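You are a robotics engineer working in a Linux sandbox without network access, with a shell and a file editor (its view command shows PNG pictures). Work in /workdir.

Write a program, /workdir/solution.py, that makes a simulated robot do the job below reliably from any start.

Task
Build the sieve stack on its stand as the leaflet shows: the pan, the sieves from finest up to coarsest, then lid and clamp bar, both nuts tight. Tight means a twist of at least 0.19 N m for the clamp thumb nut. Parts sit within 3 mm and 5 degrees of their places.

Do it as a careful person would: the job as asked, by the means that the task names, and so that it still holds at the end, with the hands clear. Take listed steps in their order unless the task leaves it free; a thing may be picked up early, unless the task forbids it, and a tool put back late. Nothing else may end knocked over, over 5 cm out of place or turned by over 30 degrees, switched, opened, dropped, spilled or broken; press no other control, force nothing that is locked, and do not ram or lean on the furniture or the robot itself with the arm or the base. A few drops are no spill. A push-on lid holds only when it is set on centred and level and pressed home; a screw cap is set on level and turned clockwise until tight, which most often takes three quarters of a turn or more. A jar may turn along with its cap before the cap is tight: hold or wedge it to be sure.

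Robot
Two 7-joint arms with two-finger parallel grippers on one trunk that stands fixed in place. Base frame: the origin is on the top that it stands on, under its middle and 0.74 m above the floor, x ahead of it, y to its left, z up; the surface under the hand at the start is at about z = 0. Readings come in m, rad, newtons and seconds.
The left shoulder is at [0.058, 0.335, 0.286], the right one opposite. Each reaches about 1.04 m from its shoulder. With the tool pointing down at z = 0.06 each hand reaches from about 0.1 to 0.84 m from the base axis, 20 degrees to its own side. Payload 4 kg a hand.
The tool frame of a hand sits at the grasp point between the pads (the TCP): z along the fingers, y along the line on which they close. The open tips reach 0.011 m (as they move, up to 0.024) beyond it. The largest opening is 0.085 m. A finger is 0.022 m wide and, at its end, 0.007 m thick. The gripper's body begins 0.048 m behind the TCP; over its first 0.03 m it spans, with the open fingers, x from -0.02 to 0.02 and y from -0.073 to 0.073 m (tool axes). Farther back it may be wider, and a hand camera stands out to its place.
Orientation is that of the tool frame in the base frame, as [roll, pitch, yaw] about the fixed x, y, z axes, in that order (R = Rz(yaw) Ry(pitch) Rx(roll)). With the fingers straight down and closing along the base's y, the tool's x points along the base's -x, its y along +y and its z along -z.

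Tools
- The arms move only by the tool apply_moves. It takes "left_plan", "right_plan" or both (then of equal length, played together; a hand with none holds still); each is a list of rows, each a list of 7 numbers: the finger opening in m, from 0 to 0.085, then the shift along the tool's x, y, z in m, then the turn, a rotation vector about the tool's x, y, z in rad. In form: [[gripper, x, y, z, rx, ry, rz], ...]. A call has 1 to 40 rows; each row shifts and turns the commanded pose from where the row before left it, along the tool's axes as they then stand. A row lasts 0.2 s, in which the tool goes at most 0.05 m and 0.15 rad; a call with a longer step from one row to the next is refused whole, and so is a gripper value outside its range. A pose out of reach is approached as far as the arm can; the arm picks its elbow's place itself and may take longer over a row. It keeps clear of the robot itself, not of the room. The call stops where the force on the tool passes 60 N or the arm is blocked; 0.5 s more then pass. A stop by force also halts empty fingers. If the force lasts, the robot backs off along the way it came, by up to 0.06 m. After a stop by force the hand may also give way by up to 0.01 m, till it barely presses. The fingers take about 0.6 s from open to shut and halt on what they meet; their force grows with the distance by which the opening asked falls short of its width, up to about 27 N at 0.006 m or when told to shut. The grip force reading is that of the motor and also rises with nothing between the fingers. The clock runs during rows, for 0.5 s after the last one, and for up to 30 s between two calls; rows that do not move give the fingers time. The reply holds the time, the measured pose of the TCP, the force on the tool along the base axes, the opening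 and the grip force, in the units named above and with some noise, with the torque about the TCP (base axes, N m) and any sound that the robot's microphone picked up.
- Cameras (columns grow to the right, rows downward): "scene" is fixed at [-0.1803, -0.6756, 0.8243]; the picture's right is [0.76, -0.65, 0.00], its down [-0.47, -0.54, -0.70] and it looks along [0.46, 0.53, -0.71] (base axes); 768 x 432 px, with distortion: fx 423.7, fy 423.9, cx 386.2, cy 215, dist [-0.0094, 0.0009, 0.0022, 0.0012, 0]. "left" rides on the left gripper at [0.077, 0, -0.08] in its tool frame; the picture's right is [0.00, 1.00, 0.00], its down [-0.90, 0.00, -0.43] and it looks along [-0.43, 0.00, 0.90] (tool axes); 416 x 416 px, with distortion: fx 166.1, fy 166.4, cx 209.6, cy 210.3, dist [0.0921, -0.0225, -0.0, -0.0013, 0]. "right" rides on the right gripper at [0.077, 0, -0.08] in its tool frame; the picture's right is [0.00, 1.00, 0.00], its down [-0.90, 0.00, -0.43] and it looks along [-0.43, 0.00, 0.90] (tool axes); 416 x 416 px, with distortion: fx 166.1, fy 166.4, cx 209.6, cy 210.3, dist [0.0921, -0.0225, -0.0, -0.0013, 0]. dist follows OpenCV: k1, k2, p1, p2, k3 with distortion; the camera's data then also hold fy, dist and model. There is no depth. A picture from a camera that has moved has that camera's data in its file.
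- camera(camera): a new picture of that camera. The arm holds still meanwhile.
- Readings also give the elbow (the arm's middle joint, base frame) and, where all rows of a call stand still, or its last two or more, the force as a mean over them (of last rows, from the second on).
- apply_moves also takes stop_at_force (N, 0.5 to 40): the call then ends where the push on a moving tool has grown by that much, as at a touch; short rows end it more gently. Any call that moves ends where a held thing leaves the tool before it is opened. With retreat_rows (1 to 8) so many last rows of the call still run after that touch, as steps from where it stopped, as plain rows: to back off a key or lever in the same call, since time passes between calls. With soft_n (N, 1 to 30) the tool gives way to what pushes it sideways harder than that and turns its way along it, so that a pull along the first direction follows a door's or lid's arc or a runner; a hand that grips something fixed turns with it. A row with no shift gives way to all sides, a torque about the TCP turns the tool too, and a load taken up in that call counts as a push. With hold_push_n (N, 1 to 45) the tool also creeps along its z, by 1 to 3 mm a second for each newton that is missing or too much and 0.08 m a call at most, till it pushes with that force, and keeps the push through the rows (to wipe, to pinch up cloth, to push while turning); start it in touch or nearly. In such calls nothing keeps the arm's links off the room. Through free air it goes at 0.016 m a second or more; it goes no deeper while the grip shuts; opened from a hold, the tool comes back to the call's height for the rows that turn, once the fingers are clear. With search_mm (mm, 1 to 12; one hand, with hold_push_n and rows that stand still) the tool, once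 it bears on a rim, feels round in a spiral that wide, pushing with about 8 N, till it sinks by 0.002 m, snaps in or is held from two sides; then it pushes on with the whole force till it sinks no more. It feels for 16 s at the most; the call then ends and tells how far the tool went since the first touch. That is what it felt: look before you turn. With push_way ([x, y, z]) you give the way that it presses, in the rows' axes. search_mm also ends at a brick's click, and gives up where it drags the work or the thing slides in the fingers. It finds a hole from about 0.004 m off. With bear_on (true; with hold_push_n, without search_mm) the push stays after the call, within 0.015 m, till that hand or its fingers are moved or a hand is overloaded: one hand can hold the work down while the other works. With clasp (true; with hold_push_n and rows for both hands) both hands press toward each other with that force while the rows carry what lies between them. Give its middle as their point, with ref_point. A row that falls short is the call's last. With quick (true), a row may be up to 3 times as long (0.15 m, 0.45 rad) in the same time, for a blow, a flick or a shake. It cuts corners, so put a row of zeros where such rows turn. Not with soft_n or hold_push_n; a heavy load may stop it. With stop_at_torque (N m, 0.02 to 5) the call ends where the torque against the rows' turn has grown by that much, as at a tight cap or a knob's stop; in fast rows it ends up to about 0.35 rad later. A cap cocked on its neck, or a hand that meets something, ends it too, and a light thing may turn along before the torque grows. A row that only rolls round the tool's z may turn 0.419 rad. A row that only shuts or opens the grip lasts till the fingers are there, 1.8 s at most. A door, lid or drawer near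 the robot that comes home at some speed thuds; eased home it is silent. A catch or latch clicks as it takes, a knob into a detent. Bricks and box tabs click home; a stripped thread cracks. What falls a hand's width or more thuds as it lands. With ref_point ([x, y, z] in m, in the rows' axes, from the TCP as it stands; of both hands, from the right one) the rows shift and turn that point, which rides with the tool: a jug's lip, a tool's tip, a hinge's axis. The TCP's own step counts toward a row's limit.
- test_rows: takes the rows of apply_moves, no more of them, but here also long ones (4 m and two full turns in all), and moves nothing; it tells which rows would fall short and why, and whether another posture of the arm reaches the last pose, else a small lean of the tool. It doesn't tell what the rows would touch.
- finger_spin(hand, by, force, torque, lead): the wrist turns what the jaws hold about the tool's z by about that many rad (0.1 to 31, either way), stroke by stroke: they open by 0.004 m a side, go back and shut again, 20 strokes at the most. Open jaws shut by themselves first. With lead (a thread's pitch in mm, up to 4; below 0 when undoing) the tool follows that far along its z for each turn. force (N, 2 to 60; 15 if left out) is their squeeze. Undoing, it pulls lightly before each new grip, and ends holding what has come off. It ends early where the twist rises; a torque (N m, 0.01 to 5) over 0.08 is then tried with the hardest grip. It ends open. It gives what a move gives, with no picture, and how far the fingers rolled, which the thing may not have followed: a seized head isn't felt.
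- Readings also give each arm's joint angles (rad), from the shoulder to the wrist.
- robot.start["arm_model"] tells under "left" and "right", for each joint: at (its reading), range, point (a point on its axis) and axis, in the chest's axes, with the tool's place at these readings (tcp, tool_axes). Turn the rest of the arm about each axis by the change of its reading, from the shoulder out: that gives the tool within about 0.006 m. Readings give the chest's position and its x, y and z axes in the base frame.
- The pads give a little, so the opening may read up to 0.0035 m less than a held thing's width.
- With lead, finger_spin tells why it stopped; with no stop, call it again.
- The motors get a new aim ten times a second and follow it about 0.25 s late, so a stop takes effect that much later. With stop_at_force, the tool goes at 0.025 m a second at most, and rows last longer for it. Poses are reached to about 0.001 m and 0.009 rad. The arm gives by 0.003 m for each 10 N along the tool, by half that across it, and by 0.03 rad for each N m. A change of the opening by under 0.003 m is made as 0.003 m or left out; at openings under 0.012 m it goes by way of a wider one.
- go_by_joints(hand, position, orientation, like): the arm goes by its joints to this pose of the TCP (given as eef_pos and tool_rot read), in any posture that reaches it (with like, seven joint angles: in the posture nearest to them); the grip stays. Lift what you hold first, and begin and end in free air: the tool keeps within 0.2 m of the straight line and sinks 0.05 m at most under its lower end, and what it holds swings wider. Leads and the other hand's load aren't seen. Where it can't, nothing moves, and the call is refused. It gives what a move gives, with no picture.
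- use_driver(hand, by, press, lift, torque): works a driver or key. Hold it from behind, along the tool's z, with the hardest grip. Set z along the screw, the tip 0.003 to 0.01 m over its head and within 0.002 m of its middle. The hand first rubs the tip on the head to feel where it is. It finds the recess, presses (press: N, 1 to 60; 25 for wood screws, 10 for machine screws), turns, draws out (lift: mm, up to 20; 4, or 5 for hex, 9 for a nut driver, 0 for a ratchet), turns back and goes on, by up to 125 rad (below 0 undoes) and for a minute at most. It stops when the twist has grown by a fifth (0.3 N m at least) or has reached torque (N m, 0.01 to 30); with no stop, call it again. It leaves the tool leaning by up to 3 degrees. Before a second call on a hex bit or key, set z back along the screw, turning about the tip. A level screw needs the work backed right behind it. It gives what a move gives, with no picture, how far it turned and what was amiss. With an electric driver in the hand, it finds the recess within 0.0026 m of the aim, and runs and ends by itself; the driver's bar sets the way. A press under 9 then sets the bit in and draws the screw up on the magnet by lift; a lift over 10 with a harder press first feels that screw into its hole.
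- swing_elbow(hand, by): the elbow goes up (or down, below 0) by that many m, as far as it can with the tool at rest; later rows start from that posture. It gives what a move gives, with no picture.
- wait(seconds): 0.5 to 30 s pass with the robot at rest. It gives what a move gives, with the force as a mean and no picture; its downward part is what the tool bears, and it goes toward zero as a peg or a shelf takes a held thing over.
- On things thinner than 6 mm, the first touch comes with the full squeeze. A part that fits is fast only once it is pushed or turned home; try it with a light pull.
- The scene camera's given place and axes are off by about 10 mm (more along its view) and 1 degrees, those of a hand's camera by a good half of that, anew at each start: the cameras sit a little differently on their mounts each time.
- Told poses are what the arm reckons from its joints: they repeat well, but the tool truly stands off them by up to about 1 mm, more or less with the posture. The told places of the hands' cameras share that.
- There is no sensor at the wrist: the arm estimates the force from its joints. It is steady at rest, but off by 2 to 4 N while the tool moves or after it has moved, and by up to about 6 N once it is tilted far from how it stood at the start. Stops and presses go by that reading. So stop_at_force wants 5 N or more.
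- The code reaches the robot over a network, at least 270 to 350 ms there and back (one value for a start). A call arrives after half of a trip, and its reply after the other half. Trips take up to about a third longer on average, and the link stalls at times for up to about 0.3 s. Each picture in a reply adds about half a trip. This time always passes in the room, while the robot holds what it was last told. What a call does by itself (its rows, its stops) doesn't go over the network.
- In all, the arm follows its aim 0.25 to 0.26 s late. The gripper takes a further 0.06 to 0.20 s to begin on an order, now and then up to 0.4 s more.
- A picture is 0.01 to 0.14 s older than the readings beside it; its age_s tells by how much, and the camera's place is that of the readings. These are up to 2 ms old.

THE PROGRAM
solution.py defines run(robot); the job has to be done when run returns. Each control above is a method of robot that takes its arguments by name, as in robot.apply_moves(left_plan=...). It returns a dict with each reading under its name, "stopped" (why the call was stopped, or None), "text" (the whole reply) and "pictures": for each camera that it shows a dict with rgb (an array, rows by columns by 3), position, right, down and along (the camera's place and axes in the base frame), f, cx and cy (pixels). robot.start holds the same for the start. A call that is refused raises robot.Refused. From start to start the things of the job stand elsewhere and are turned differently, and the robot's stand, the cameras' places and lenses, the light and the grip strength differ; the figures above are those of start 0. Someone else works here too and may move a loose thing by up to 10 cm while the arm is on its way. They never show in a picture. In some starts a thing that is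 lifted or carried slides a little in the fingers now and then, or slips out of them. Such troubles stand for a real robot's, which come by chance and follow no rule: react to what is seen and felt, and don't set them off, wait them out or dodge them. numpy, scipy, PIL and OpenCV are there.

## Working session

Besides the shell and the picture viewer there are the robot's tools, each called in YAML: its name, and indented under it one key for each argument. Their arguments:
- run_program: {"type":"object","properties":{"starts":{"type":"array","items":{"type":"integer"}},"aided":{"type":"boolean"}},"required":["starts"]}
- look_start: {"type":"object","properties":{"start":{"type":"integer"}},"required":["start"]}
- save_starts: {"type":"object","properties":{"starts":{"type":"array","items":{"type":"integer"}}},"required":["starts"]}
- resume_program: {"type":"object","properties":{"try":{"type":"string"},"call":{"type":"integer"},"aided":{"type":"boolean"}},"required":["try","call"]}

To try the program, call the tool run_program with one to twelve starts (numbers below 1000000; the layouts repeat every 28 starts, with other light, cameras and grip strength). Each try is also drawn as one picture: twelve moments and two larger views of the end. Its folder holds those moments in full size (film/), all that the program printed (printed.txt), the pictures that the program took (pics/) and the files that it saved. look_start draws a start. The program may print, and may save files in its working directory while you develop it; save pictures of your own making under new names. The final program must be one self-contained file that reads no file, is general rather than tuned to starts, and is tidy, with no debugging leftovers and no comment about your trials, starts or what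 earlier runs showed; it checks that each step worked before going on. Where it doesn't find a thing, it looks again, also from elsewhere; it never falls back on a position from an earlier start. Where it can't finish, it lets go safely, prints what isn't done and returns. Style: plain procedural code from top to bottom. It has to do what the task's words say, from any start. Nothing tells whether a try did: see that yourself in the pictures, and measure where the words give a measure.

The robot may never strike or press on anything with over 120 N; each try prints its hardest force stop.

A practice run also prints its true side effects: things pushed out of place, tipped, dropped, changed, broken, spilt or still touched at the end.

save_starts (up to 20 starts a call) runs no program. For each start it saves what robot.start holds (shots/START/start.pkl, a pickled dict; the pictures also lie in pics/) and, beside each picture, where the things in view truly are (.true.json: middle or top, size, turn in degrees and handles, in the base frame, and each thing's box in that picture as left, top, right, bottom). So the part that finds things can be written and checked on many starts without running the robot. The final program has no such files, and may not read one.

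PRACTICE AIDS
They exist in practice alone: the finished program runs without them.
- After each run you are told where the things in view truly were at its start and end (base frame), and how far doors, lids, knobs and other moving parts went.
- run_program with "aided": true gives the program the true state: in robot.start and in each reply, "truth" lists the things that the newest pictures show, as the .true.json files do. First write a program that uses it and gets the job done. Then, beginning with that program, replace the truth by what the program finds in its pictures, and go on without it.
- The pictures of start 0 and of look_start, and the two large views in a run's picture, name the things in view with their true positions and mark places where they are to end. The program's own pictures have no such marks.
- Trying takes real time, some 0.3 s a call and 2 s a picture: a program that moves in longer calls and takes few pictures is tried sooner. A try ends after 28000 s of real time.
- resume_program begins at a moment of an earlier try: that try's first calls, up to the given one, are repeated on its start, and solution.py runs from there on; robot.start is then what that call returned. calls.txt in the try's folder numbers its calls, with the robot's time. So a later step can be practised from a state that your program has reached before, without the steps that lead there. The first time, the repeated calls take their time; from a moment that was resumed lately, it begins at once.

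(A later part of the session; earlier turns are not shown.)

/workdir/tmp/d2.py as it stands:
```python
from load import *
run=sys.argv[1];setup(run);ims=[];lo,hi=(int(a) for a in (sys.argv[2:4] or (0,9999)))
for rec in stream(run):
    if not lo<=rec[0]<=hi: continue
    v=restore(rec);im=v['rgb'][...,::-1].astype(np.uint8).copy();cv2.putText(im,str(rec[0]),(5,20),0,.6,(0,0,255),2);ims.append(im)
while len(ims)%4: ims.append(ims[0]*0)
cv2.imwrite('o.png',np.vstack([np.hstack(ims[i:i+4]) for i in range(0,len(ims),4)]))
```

```bash
cd /workdir; grep -v "grip m\|  touch\|lower \|set_upright RAISED" runs/020_start31/log.txt | sed 's/np.float64//g;s/array//g;s/np.True_/T/g' | cut -c1-230 | head -120
```

```text
 1081.5 #2 find_again second nut [0.2202 0.401  0.    ] cpu 0.9
 1112.8 #15 how_it_lies second nut (3.141592653589793, ([0.2187, 0.3997, 0.0055]), (0.0)) true [] cpu 1.0
 1112.8 #15 plan_roll [('right', (2.36), (0.8), None, T), ('right', (2.62), (-0.8), ([0.42, 0.24, 0.  ]), T)] cpu 1.9
 1148.4 #29 SLID second nut [-6.  -0.  -5.8] [ 0.001  0.006 -0.001] m 0.10 0.66 err [ 2.4 -0.7  5.3] tilt 88
 1181.3 #45 how_it_lies second nut (1.5707963267948966, ([0.4225, 0.2413, 0.013 ]), (-0.5595872904926519)) true [([0.419, 0.242, 0.013], 90), ([0.4, 0.07, 0.23], 0)] cpu 1.0
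 1181.3 #45 plan_roll [('right', (-0.56), (-0.8), None, T), ('right', (2.09), (0.8), ([ 0.38, -0.28,  0.  ]), T)] cpu 1.2
 1205.5 #55     apply_moves STOP stopped in row 3 (right hand): the held thing left the tool; the commanded pose is now the measured one []
 1205.5 #55 TROUBLE the second nut slipped out of the fingers
 1212.8 #59 find_again second nut [0.4647 0.1015 0.    ] cpu 1.2
 1238.9 #72 how_it_lies second nut (0.87, ([0.4603, 0.0957, 0.0125]), (0.8681593336917105)) true [([0.458, 0.1, 0.013], 90), ([0.4, 0.07, 0.23], 0)] cpu 1.1
 1238.9 #72 plan_roll [('right', (0.87), (-0.4), None, np.False_), ('right', (3.14), (0.4), ([0.26, 0.16, 0.  ]), T)] cpu 0.9
 1251.8 #79 TROUBLE the fingers shut to 0.0160 m on the second nut
 1258.7 #83 find_again second nut [0.4844 0.1001 0.    ] cpu 1.7
 1289.4 #97 how_it_lies second nut (1.5707963267948966, ([0.482 , 0.0974, 0.013 ]), (-0.655072205228513)) true [([0.479, 0.098, 0.013], 90), ([0.399, 0.07, 0.23], 0)] cpu 1.1
 1289.4 #97 plan_roll RAISED no way to take the fallen second nut
 1289.4 #97 TROUBLE no way to take the fallen second nut
 1297.3 #101 find_again second nut [0.4848 0.1018 0.    ] cpu 1.8
 1338.1 #118 how_it_lies second nut (1.5707963267948966, ([0.4802, 0.0951, 0.013 ]), (-0.6585910727439876)) true [([0.479, 0.098, 0.013], 90), ([0.399, 0.07, 0.23], 0)] cpu 1.0
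 1338.1 #118 plan_roll RAISED no way to take the fallen second nut
 1338.1 #118 TROUBLE no way to take the fallen second nut
 1342.8 #121    fit track nut d [0.5 1.  0. ] r [0. 0. 0.] m 0.54 seen 1.00 err [ 1.7 -1.8 -5. ] tilt 90
 1342.8 #121    fit track nut d [0.8 0.7 3.3] r [ 0.017 -0.025 -0.   ] m 0.55 seen 1.00 err [ 1.8 -2.3 -1.7] tilt 90
 1342.8 #121 pick_up RAISED the second nut isn't where it was seen
 1342.8 #121 TEST TROUBLE the second nut isn't where it was seen
 1348.8 #125 find_again second nut [0.4867 0.0995 0.    ] cpu 0.7
 1382.5 #140 how_it_lies second nut (1.5707963267948966, ([0.482 , 0.0974, 0.013 ]), (-0.6904514817418359)) true [([0.479, 0.098, 0.013], 90), ([0.399, 0.07, 0.23], 0)] cpu 1.1
 1382.5 #140 plan_roll RAISED no way to take the fallen second nut
 1382.5 #140 TROUBLE no way to take the fallen second nut
 1386.4 #142 find_again second nut [0.4848 0.1009 0.    ] cpu 0.7
 1424.7 #157 how_it_lies second nut (1.5707963267948966, ([0.4812, 0.0966, 0.013 ]), (-0.6790598174176038)) true [([0.479, 0.098, 0.013], 90), ([0.399, 0.07, 0.23], 0)] cpu 1.2
 1424.7 #157 plan_roll RAISED no way to take the fallen second nut
 1424.7 #157 TROUBLE no way to take the fallen second nut
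 1428.3 #159 find_again second nut [0.4883 0.0988 0.    ] cpu 1.5
 1460.7 #174 how_it_lies second nut (1.5707963267948966, ([0.4824, 0.0982, 0.013 ]), (-0.7026877069122194)) true [([0.479, 0.098, 0.013], 90), ([0.399, 0.07, 0.23], 0)] cpu 1.1
 1460.7 #174 plan_roll RAISED no way to take the fallen second nut
 1460.7 #174 TROUBLE no way to take the fallen second nut
 1464.6 #176 find_again second nut [0.4803 0.1008 0.    ] cpu 0.8
 1505.0 #192 how_it_lies second nut (1.5707963267948966, ([0.4815, 0.0973, 0.013 ]), (-0.6728350740345248)) true [([0.479, 0.098, 0.013], 90), ([0.399, 0.07, 0.23], 0)] cpu 1.2
 1505.0 #192 plan_roll RAISED no way to take the fallen second nut
 1505.0 #192 TROUBLE no way to take the fallen second nut
 1510.3 #195    fit track nut d [-0.5 -1.3  0. ] r [0. 0. 0.] m 0.53 seen 1.00 err [ 2.1 -2.  -5. ] tilt 90
 1510.3 #195    fit track nut d [-0.3 -1.4 -7.6] r [ 0.038 -0.036  0.008] m 0.55 seen 1.00 err [  2.   -2.4 -12.6] tilt 90
 1510.3 #195 pick_up RAISED the second nut isn't where it was seen
 1510.3 #195 TEST TROUBLE the second nut isn't where it was seen
 1515.5 #199 find_again second nut [0.4796 0.0999 0.    ] cpu 1.7
 1560.9 #216 how_it_lies second nut (1.5707963267948966, ([0.4811, 0.0968, 0.013 ]), (-0.6608018002862033)) true [([0.479, 0.098, 0.013], 90), ([0.399, 0.07, 0.23], 0)] cpu 1.1
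 1560.9 #216 plan_roll RAISED no way to take the fallen second nut
 1560.9 #216 TROUBLE no way to take the fallen second nut
 1564.4 #218 find_again second nut [0.4793 0.1002 0.    ] cpu 0.9
 1612.3 #237 how_it_lies second nut (1.5707963267948966, ([0.4816, 0.0972, 0.013 ]), (-0.6642045354877016)) true [([0.479, 0.098, 0.013], 90), ([0.399, 0.07, 0.23], 0)] cpu 1.1
 1612.3 #237 plan_roll RAISED no way to take the fallen second nut
 1612.3 #237 TROUBLE no way to take the fallen second nut
 1622.9 #241 find_again second nut [0.4805 0.1005 0.    ] cpu 2.7
 1670.3 #259 how_it_lies second nut (1.5707963267948966, ([0.4814, 0.0974, 0.013 ]), (-0.6710298437791581)) true [([0.479, 0.098, 0.013], 90), ([0.399, 0.07, 0.23], 0)] cpu 1.1
 1670.3 #259 plan_roll RAISED no way to take the fallen second nut
 1670.3 #259 TROUBLE no way to take the fallen second nut
 1673.7 #261 find_again second nut [0.4808 0.0972 0.    ] cpu 1.3
 1711.5 #275 how_it_lies second nut (1.5707963267948966, ([0.4813, 0.0971, 0.013 ]), (-0.689490550240705)) true [([0.479, 0.098, 0.013], 90), ([0.399, 0.07, 0.23], 0)] cpu 1.2
 1711.5 #275 plan_roll RAISED no way to take the fallen second nut
 1711.5 #275 TROUBLE no way to take the fallen second nut
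 1724.3 #279    fit track nut d [0.1 2.  0. ] r [0. 0. 0.] m 0.33 seen 1.00 err [ 2.4  1.  -5. ] tilt 90
 1724.3 #279    fit track nut d [ 6.4  7.5 -6.5] r [-0.062  0.062 -0.003] m 0.43 seen 1.00 err [  9.1   7.  -11.5] tilt 90
 1724.3 #279 pick_up RAISED the second nut isn't where it was seen
 1724.3 #279 TEST TROUBLE the second nut isn't where it was seen
 1731.9 #283 find_again second nut [0.4823 0.1024 0.    ] cpu 1.4
 1764.9 #297 how_it_lies second nut (1.5707963267948966, ([0.481 , 0.0973, 0.013 ]), (-0.6610288456138196)) true [([0.479, 0.098, 0.013], 90), ([0.399, 0.07, 0.23], 0)] cpu 1.2
 1764.9 #297 plan_roll RAISED no way to take the fallen second nut
 1764.9 #297 TROUBLE no way to take the fallen second nut
 1769.8 #300 find_again second nut [0.4796 0.1006 0.    ] cpu 1.0
 1816.2 #319 how_it_lies second nut (1.5707963267948966, ([0.4814, 0.0974, 0.013 ]), (-0.6683886262209644)) true [([0.479, 0.098, 0.013], 90), ([0.399, 0.07, 0.23], 0)] cpu 0.9
 1816.2 #319 plan_roll RAISED no way to take the fallen second nut
 1816.2 #319 TROUBLE no way to take the fallen second nut
 1821.5 #321 find_again second nut [0.4784 0.0998 0.    ] cpu 1.3
 1865.8 #338 how_it_lies second nut (1.5707963267948966, ([0.4811, 0.0968, 0.013 ]), (-0.6908007638719702)) true [([0.479, 0.098, 0.013], 90), ([0.399, 0.07, 0.23], 0)] cpu 1.1
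 1865.8 #338 plan_roll RAISED no way to take the fallen second nut
 1865.8 #338 TROUBLE no way to take the fallen second nut
 1873.1 #341 find_again second nut [0.484  0.1005 0.    ] cpu 1.0
 1907.7 #355 how_it_lies second nut (1.5707963267948966, ([0.4812, 0.0976, 0.013 ]), (-0.7166083351623554)) true [([0.479, 0.098, 0.013], 90), ([0.399, 0.07, 0.23], 0)] cpu 1.2
 1907.7 #355 plan_roll RAISED no way to take the fallen second nut
 1907.7 #355 TROUBLE no way to take the fallen second nut
 1913.4 #358    fit track nut d [-0.1 -1.3  0. ] r [0. 0. 0.] m 0.55 seen 1.00 err [ 2.1 -1.7 -5. ] tilt 90
 1913.4 #358    fit track nut d [ 0.6 -0.8  5.6] r [ 0.031 -0.034 -0.004] m 0.56 seen 1.00 err [ 2.5 -1.5  0.6] tilt 90
 1916.7 #360    fit track nut d [0.4 0.9 0. ] r [0. 0. 0.] m 0.60 seen 1.00 err [ 2.5 -0.7 -5. ] tilt 90
 1916.7 #360    fit track nut d [0.1 0.5 5.3] r [-0.006 -0.005 -0.013] m 0.60 seen 1.00 err [ 2.1 -1.1  0.3] tilt 90
 1921.9 #363 pick_up RAISED the fingers shut to 0.0160 m on the second nut
 1921.9 #363 TEST TROUBLE the fingers shut to 0.0160 m on the second nut
 1928.8 #368 find_again second nut [0.4796 0.1006 0.    ] cpu 1.3
 1974.9 #385 how_it_lies second nut (1.5707963267948966, ([0.4746, 0.0981, 0.013 ]), (-0.5459371199536749)) true [([0.481, 0.096, 0.013], 90), ([0.399, 0.07, 0.23], 0)] cpu 1.1
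 1974.9 #385 plan_roll RAISED no way to take the fallen second nut
 1974.9 #385 TROUBLE no way to take the fallen second nut
 1978.8 #387 find_again second nut [0.4859 0.099  0.    ] cpu 1.8
 2016.2 #402 how_it_lies second nut (1.5707963267948966, ([0.4839, 0.0954, 0.013 ]), (-0.5323060771678255)) true [([0.481, 0.096, 0.013], 90), ([0.399, 0.07, 0.23], 0)] cpu 1.1
 2016.2 #402 plan_roll RAISED no way to take the fallen second nut
 2016.2 #402 TROUBLE no way to take the fallen second nut
 2021.2 #405 find_again second nut [0.4827 0.0941 0.    ] cpu 1.1
 2055.6 #418 how_it_lies second nut (1.5707963267948966, ([0.4834, 0.0948, 0.013 ]), (-0.559263020931594)) true [([0.481, 0.096, 0.013], 90), ([0.399, 0.07, 0.23], 0)] cpu 1.0
 2055.6 #418 plan_roll RAISED no way to take the fallen second nut
 2055.6 #418 TROUBLE no way to take the fallen second nut
 2067.1 #423 find_again second nut [0.4802 0.0997 0.    ] cpu 2.5
 2117.2 #441 how_it_lies second nut (1.5707963267948966, ([0.484 , 0.0961, 0.013 ]), (-0.5541841298567891)) true [([0.481, 0.096, 0.013], 90), ([0.399, 0.07, 0.23], 0)] cpu 1.2
 2117.2 #441 plan_roll RAISED no way to take the fallen second nut
 2117.2 #441 TROUBLE no way to take the fallen second nut
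 2130.6 #445    fit track nut d [0.4 4.  0. ] r [0. 0. 0.] m 0.34 seen 1.00 err [ 3.4  4.1 -5. ] tilt 90
 2130.6 #445    fit track nut d [-0.6  4.1 -0.6] r [0.019 0.042 0.02 ] m 0.36 seen 1.00 err [ 2.8  4.  -5.6] tilt 90
 2130.6 #445 pick_up RAISED the second nut isn't where it was seen
 2130.6 #445 TEST TROUBLE the second nut isn't where it was seen
 2135.9 #449 find_again second nut [0.4822 0.0996 0.    ] cpu 1.0
 2168.6 #463 how_it_lies second nut (1.5707963267948966, ([0.4833, 0.0951, 0.013 ]), (-0.5379893821791215)) true [([0.481, 0.096, 0.013], 90), ([0.399, 0.07, 0.23], 0)] cpu 1.1
 2168.6 #463 plan_roll RAISED no way to take the fallen second nut
 2168.6 #463 TROUBLE no way to take the fallen second nut
 2173.3 #466 find_again second nut [0.4811 0.0989 0.    ] cpu 1.6
 2222.6 #485 how_it_lies second nut (1.5707963267948966, ([0.4835, 0.0951, 0.013 ]), (-0.5423501998381389)) true [([0.481, 0.096, 0.013], 90), ([0.399, 0.07, 0.23], 0)] cpu 1.1
 2222.6 #485 plan_roll RAISED no way to take the fallen second nut
 2222.6 #485 TROUBLE no way to take the fallen second nut
 2226.8 #487 find_again second nut [0.4814 0.0998 0.    ] cpu 1.4
 2270.4 #503 how_it_lies second nut (1.5707963267948966, ([0.4849, 0.0974, 0.013 ]), (2.620867910428787)) true [([0.481, 0.096, 0.013], 90), ([0.399, 0.07, 0.23], 0)] cpu 0.9
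 2270.4 #503 plan_roll RAISED no way to take the fallen second nut
 2270.4 #503 TROUBLE no way to take the fallen second nut
 2273.9 #505 find_again second nut [0.487  0.0999 0.    ] cpu 0.9
 2307.3 #518 how_it_lies second nut (1.5707963267948966, ([0.4837, 0.0958, 0.013 ]), (-0.5500402316399586)) true [([0.481, 0.096, 0.013], 90), ([0.399, 0.07, 0.23], 0)] cpu 0.9
```

```bash
cd /workdir/tmp; python d2.py 020_start31 36 120; grep -n "#5[0-6] " ../runs/020_start31/log.txt | cut -c1-200
```

```text
10: 1205.5 #55     apply_moves STOP stopped in row 3 (right hand): the held thing left the tool; the commanded pose is now the measured one []
11: 1205.5 #55 set_upright RAISED the second nut slipped out of the fingers
12: 1205.5 #55 TROUBLE the second nut slipped out of the fingers
```

View /workdir/tmp/o.png

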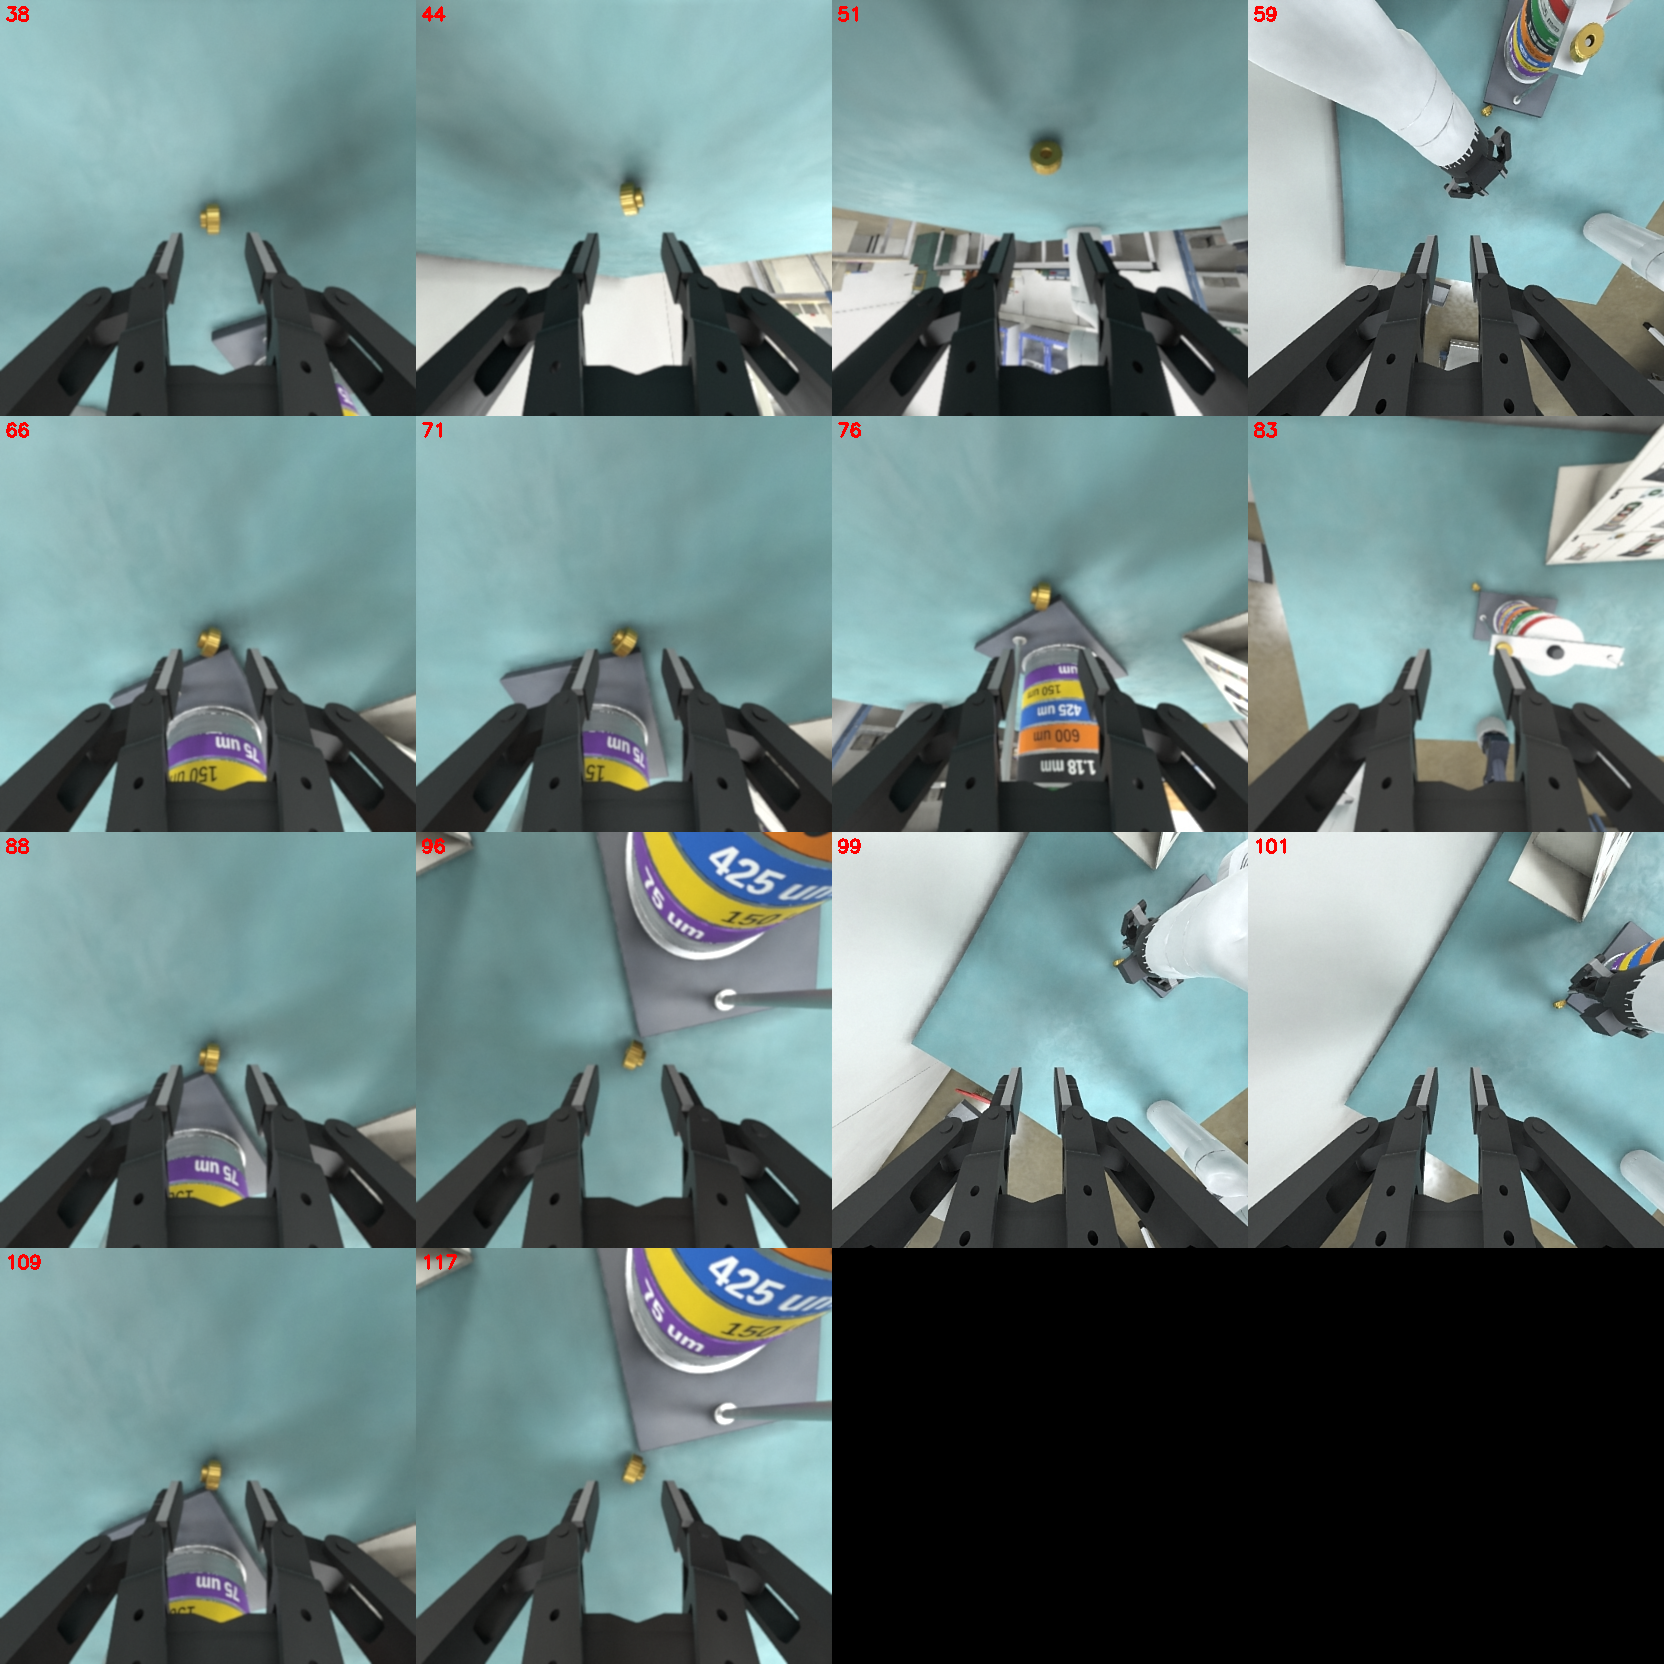

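```bash
cd /workdir; grep -h "PRINT" runs/01[3-8]_*/log.txt | sed 's/^.*PRINT //; s/\(purple\|yellow\|blue\|orange\|black\|green\|white\|red\|pan\)/RING/g; s/first\|second//' | sort | uniq -c | sort -rn; grep "slipped" runs/01[3-8]_*/log.txt | grep -v "PRINT\|install" | cut -c1-150; grep "left the tool" runs/01[3-8]_*/log.txt | cut -c1-130; ls -d runs/01[3-8]_* | wc -l
```

```text
     24 The stack is built and both nuts are tight.
     17 no way to bring the bar to the stand; trying again
     14 the  nut doesn't show where it should in the fingers; trying again
      9 no free way for the right arm; trying again
      8 the bar sticks on the rods; trying again
      8 the RING isn't where it was seen; trying again
      7 the stand has been moved; trying again
      7 the RING slipped out of the fingers; trying again
      6 no way to bring the  nut to the stand; trying again
      6 couldn't find the RING again; trying again
      4 what was taken for the RING is the RING; trying again
      3 the lid doesn't sit right; trying again
      3 the bar slipped out of the fingers; trying again
      2 the fingers shut to 0.0000 m on the  nut; trying again
      2 the  nut sticks on its rod; trying again
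      2 the  nut slipped out of the fingers; trying again
      2 the  nut found nothing to rest on; trying again
      2 couldn't find the  nut again; trying again
      2 a rod doesn't show where it should; trying again
      2 Stopped: gave up on the bar. Not done: bar,  nut, second nut, tightening.
      1 the lid slipped out of the fingers; trying again
      1 the lid isn't where it was seen; trying again
      1 the bar isn't where it was seen; trying again
      1 the bar doesn't show where it should in the fingers; trying again
      1 the RING doesn't sit right; trying again
      1 the  nut doesn't sit right; trying again
      1 the  nut doesn't run down its rod; trying again
      1 the  nut doesn't go over the rods; trying again
      1 the  nut doesn't go over its rod; trying again
      1 no free way for the left arm; trying again
      1 Stopped: the rods weren't measuRING well. Not done: lid, bar,  nut, second nut, tightening.
      1 Stopped: the nuts don't get tight. Not done: tightening the nuts.
      1 Stopped: the fingers shut to 0.0000 m on the  nut. Not done: second nut, tightening the nuts.
      1 Stopped: the  nut doesn't show where it should in the fingers. Not done: first nut, second nut, tightening.
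      1 Stopped: the  nut doesn't show on its rod. Not done: tightening.
      1 Stopped: the  nut doesn't go over its rod. Not done: first nut, second nut, tightening.
      1 Stopped: no way to bring the bar to the stand. Not done: bar,  nut, second nut, tightening the nuts.
      1 Stopped: couldn't find the RING again. Not done: RING, RING, RING, lid, bar,  nut, second nut, tightening.
      1 Stopped: couldn't find the  nut again. Not done: second nut, tightening the nuts.
runs/013_start1/log.txt:  707.6 #337 pick_up RAISED the green slipped out of the fingers
runs/015_start5/log.txt:  980.5 #579 pick_up RAISED the bar slipped out of the fingers
runs/016_start22/log.txt:  806.3 #426 pick_up RAISED the red slipped out of the fingers
runs/016_start22/log.txt:  956.2 #522 pick_up RAISED the bar slipped out of the fingers
runs/016_start9/log.txt:  922.3 #514 hand_over RAISED the bar slipped out of the fingers
runs/017_start13/log.txt:  962.5 #536 pick_up RAISED the first nut slipped out of the fingers
runs/017_start27/log.txt:  549.0 #283 pick_up RAISED the black slipped out of the fingers
runs/018_start31/log.txt:  279.0 #112 lower RAISED the pan slipped out of the fingers
runs/018_start31/log.txt: 1076.0 #624 pick_up RAISED the second nut slipped out of the fingers
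runs/013_start1/log.txt:  707.6 #337     apply_moves STOP stopped in row 3 (left hand): the held thing left the tool; the commande
runs/014_start1/log.txt:  722.3 #417     go_by_joints STOP stopped (right hand): the held thing left the tool; the commanded pose 
runs/015_start5/log.txt:  980.5 #579     apply_moves STOP stopped in row 3 (right hand): the held thing left the tool; the command
runs/016_start22/log.txt:  535.7 #262     go_by_joints STOP stopped (left hand): the held thing left the tool; the commanded pose 
runs/016_start22/log.txt:  806.3 #426     apply_moves STOP stopped in row 3 (left hand): the held thing left the tool; the command
runs/016_start22/log.txt:  956.2 #522     apply_moves STOP stopped in row 3 (left hand): the held thing left the tool; the command
runs/016_start9/log.txt:  922.3 #514     go_by_joints STOP stopped (right hand): the held thing left the tool; the commanded pose 
runs/017_start13/log.txt:  962.5 #536     apply_moves STOP stopped in row 3 (right hand): the held thing left the tool; the comman
runs/017_start27/log.txt:  549.0 #283     apply_moves STOP stopped in row 3 (left hand): the held thing left the tool; the command
runs/018_start30/log.txt:  650.8 #361     go_by_joints STOP stopped (right hand): the held thing left the tool; the commanded pose
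runs/018_start31/log.txt:  279.0 #112     apply_moves STOP stopped in row 2 (right hand): the held thing left the tool; the comman
runs/018_start31/log.txt:  493.9 #241     go_by_joints STOP stopped (right hand): the held thing left the tool; the commanded pose
runs/018_start31/log.txt: 1076.0 #624     apply_moves STOP stopped in row 3 (right hand): the held thing left the tool; the comman
39
```

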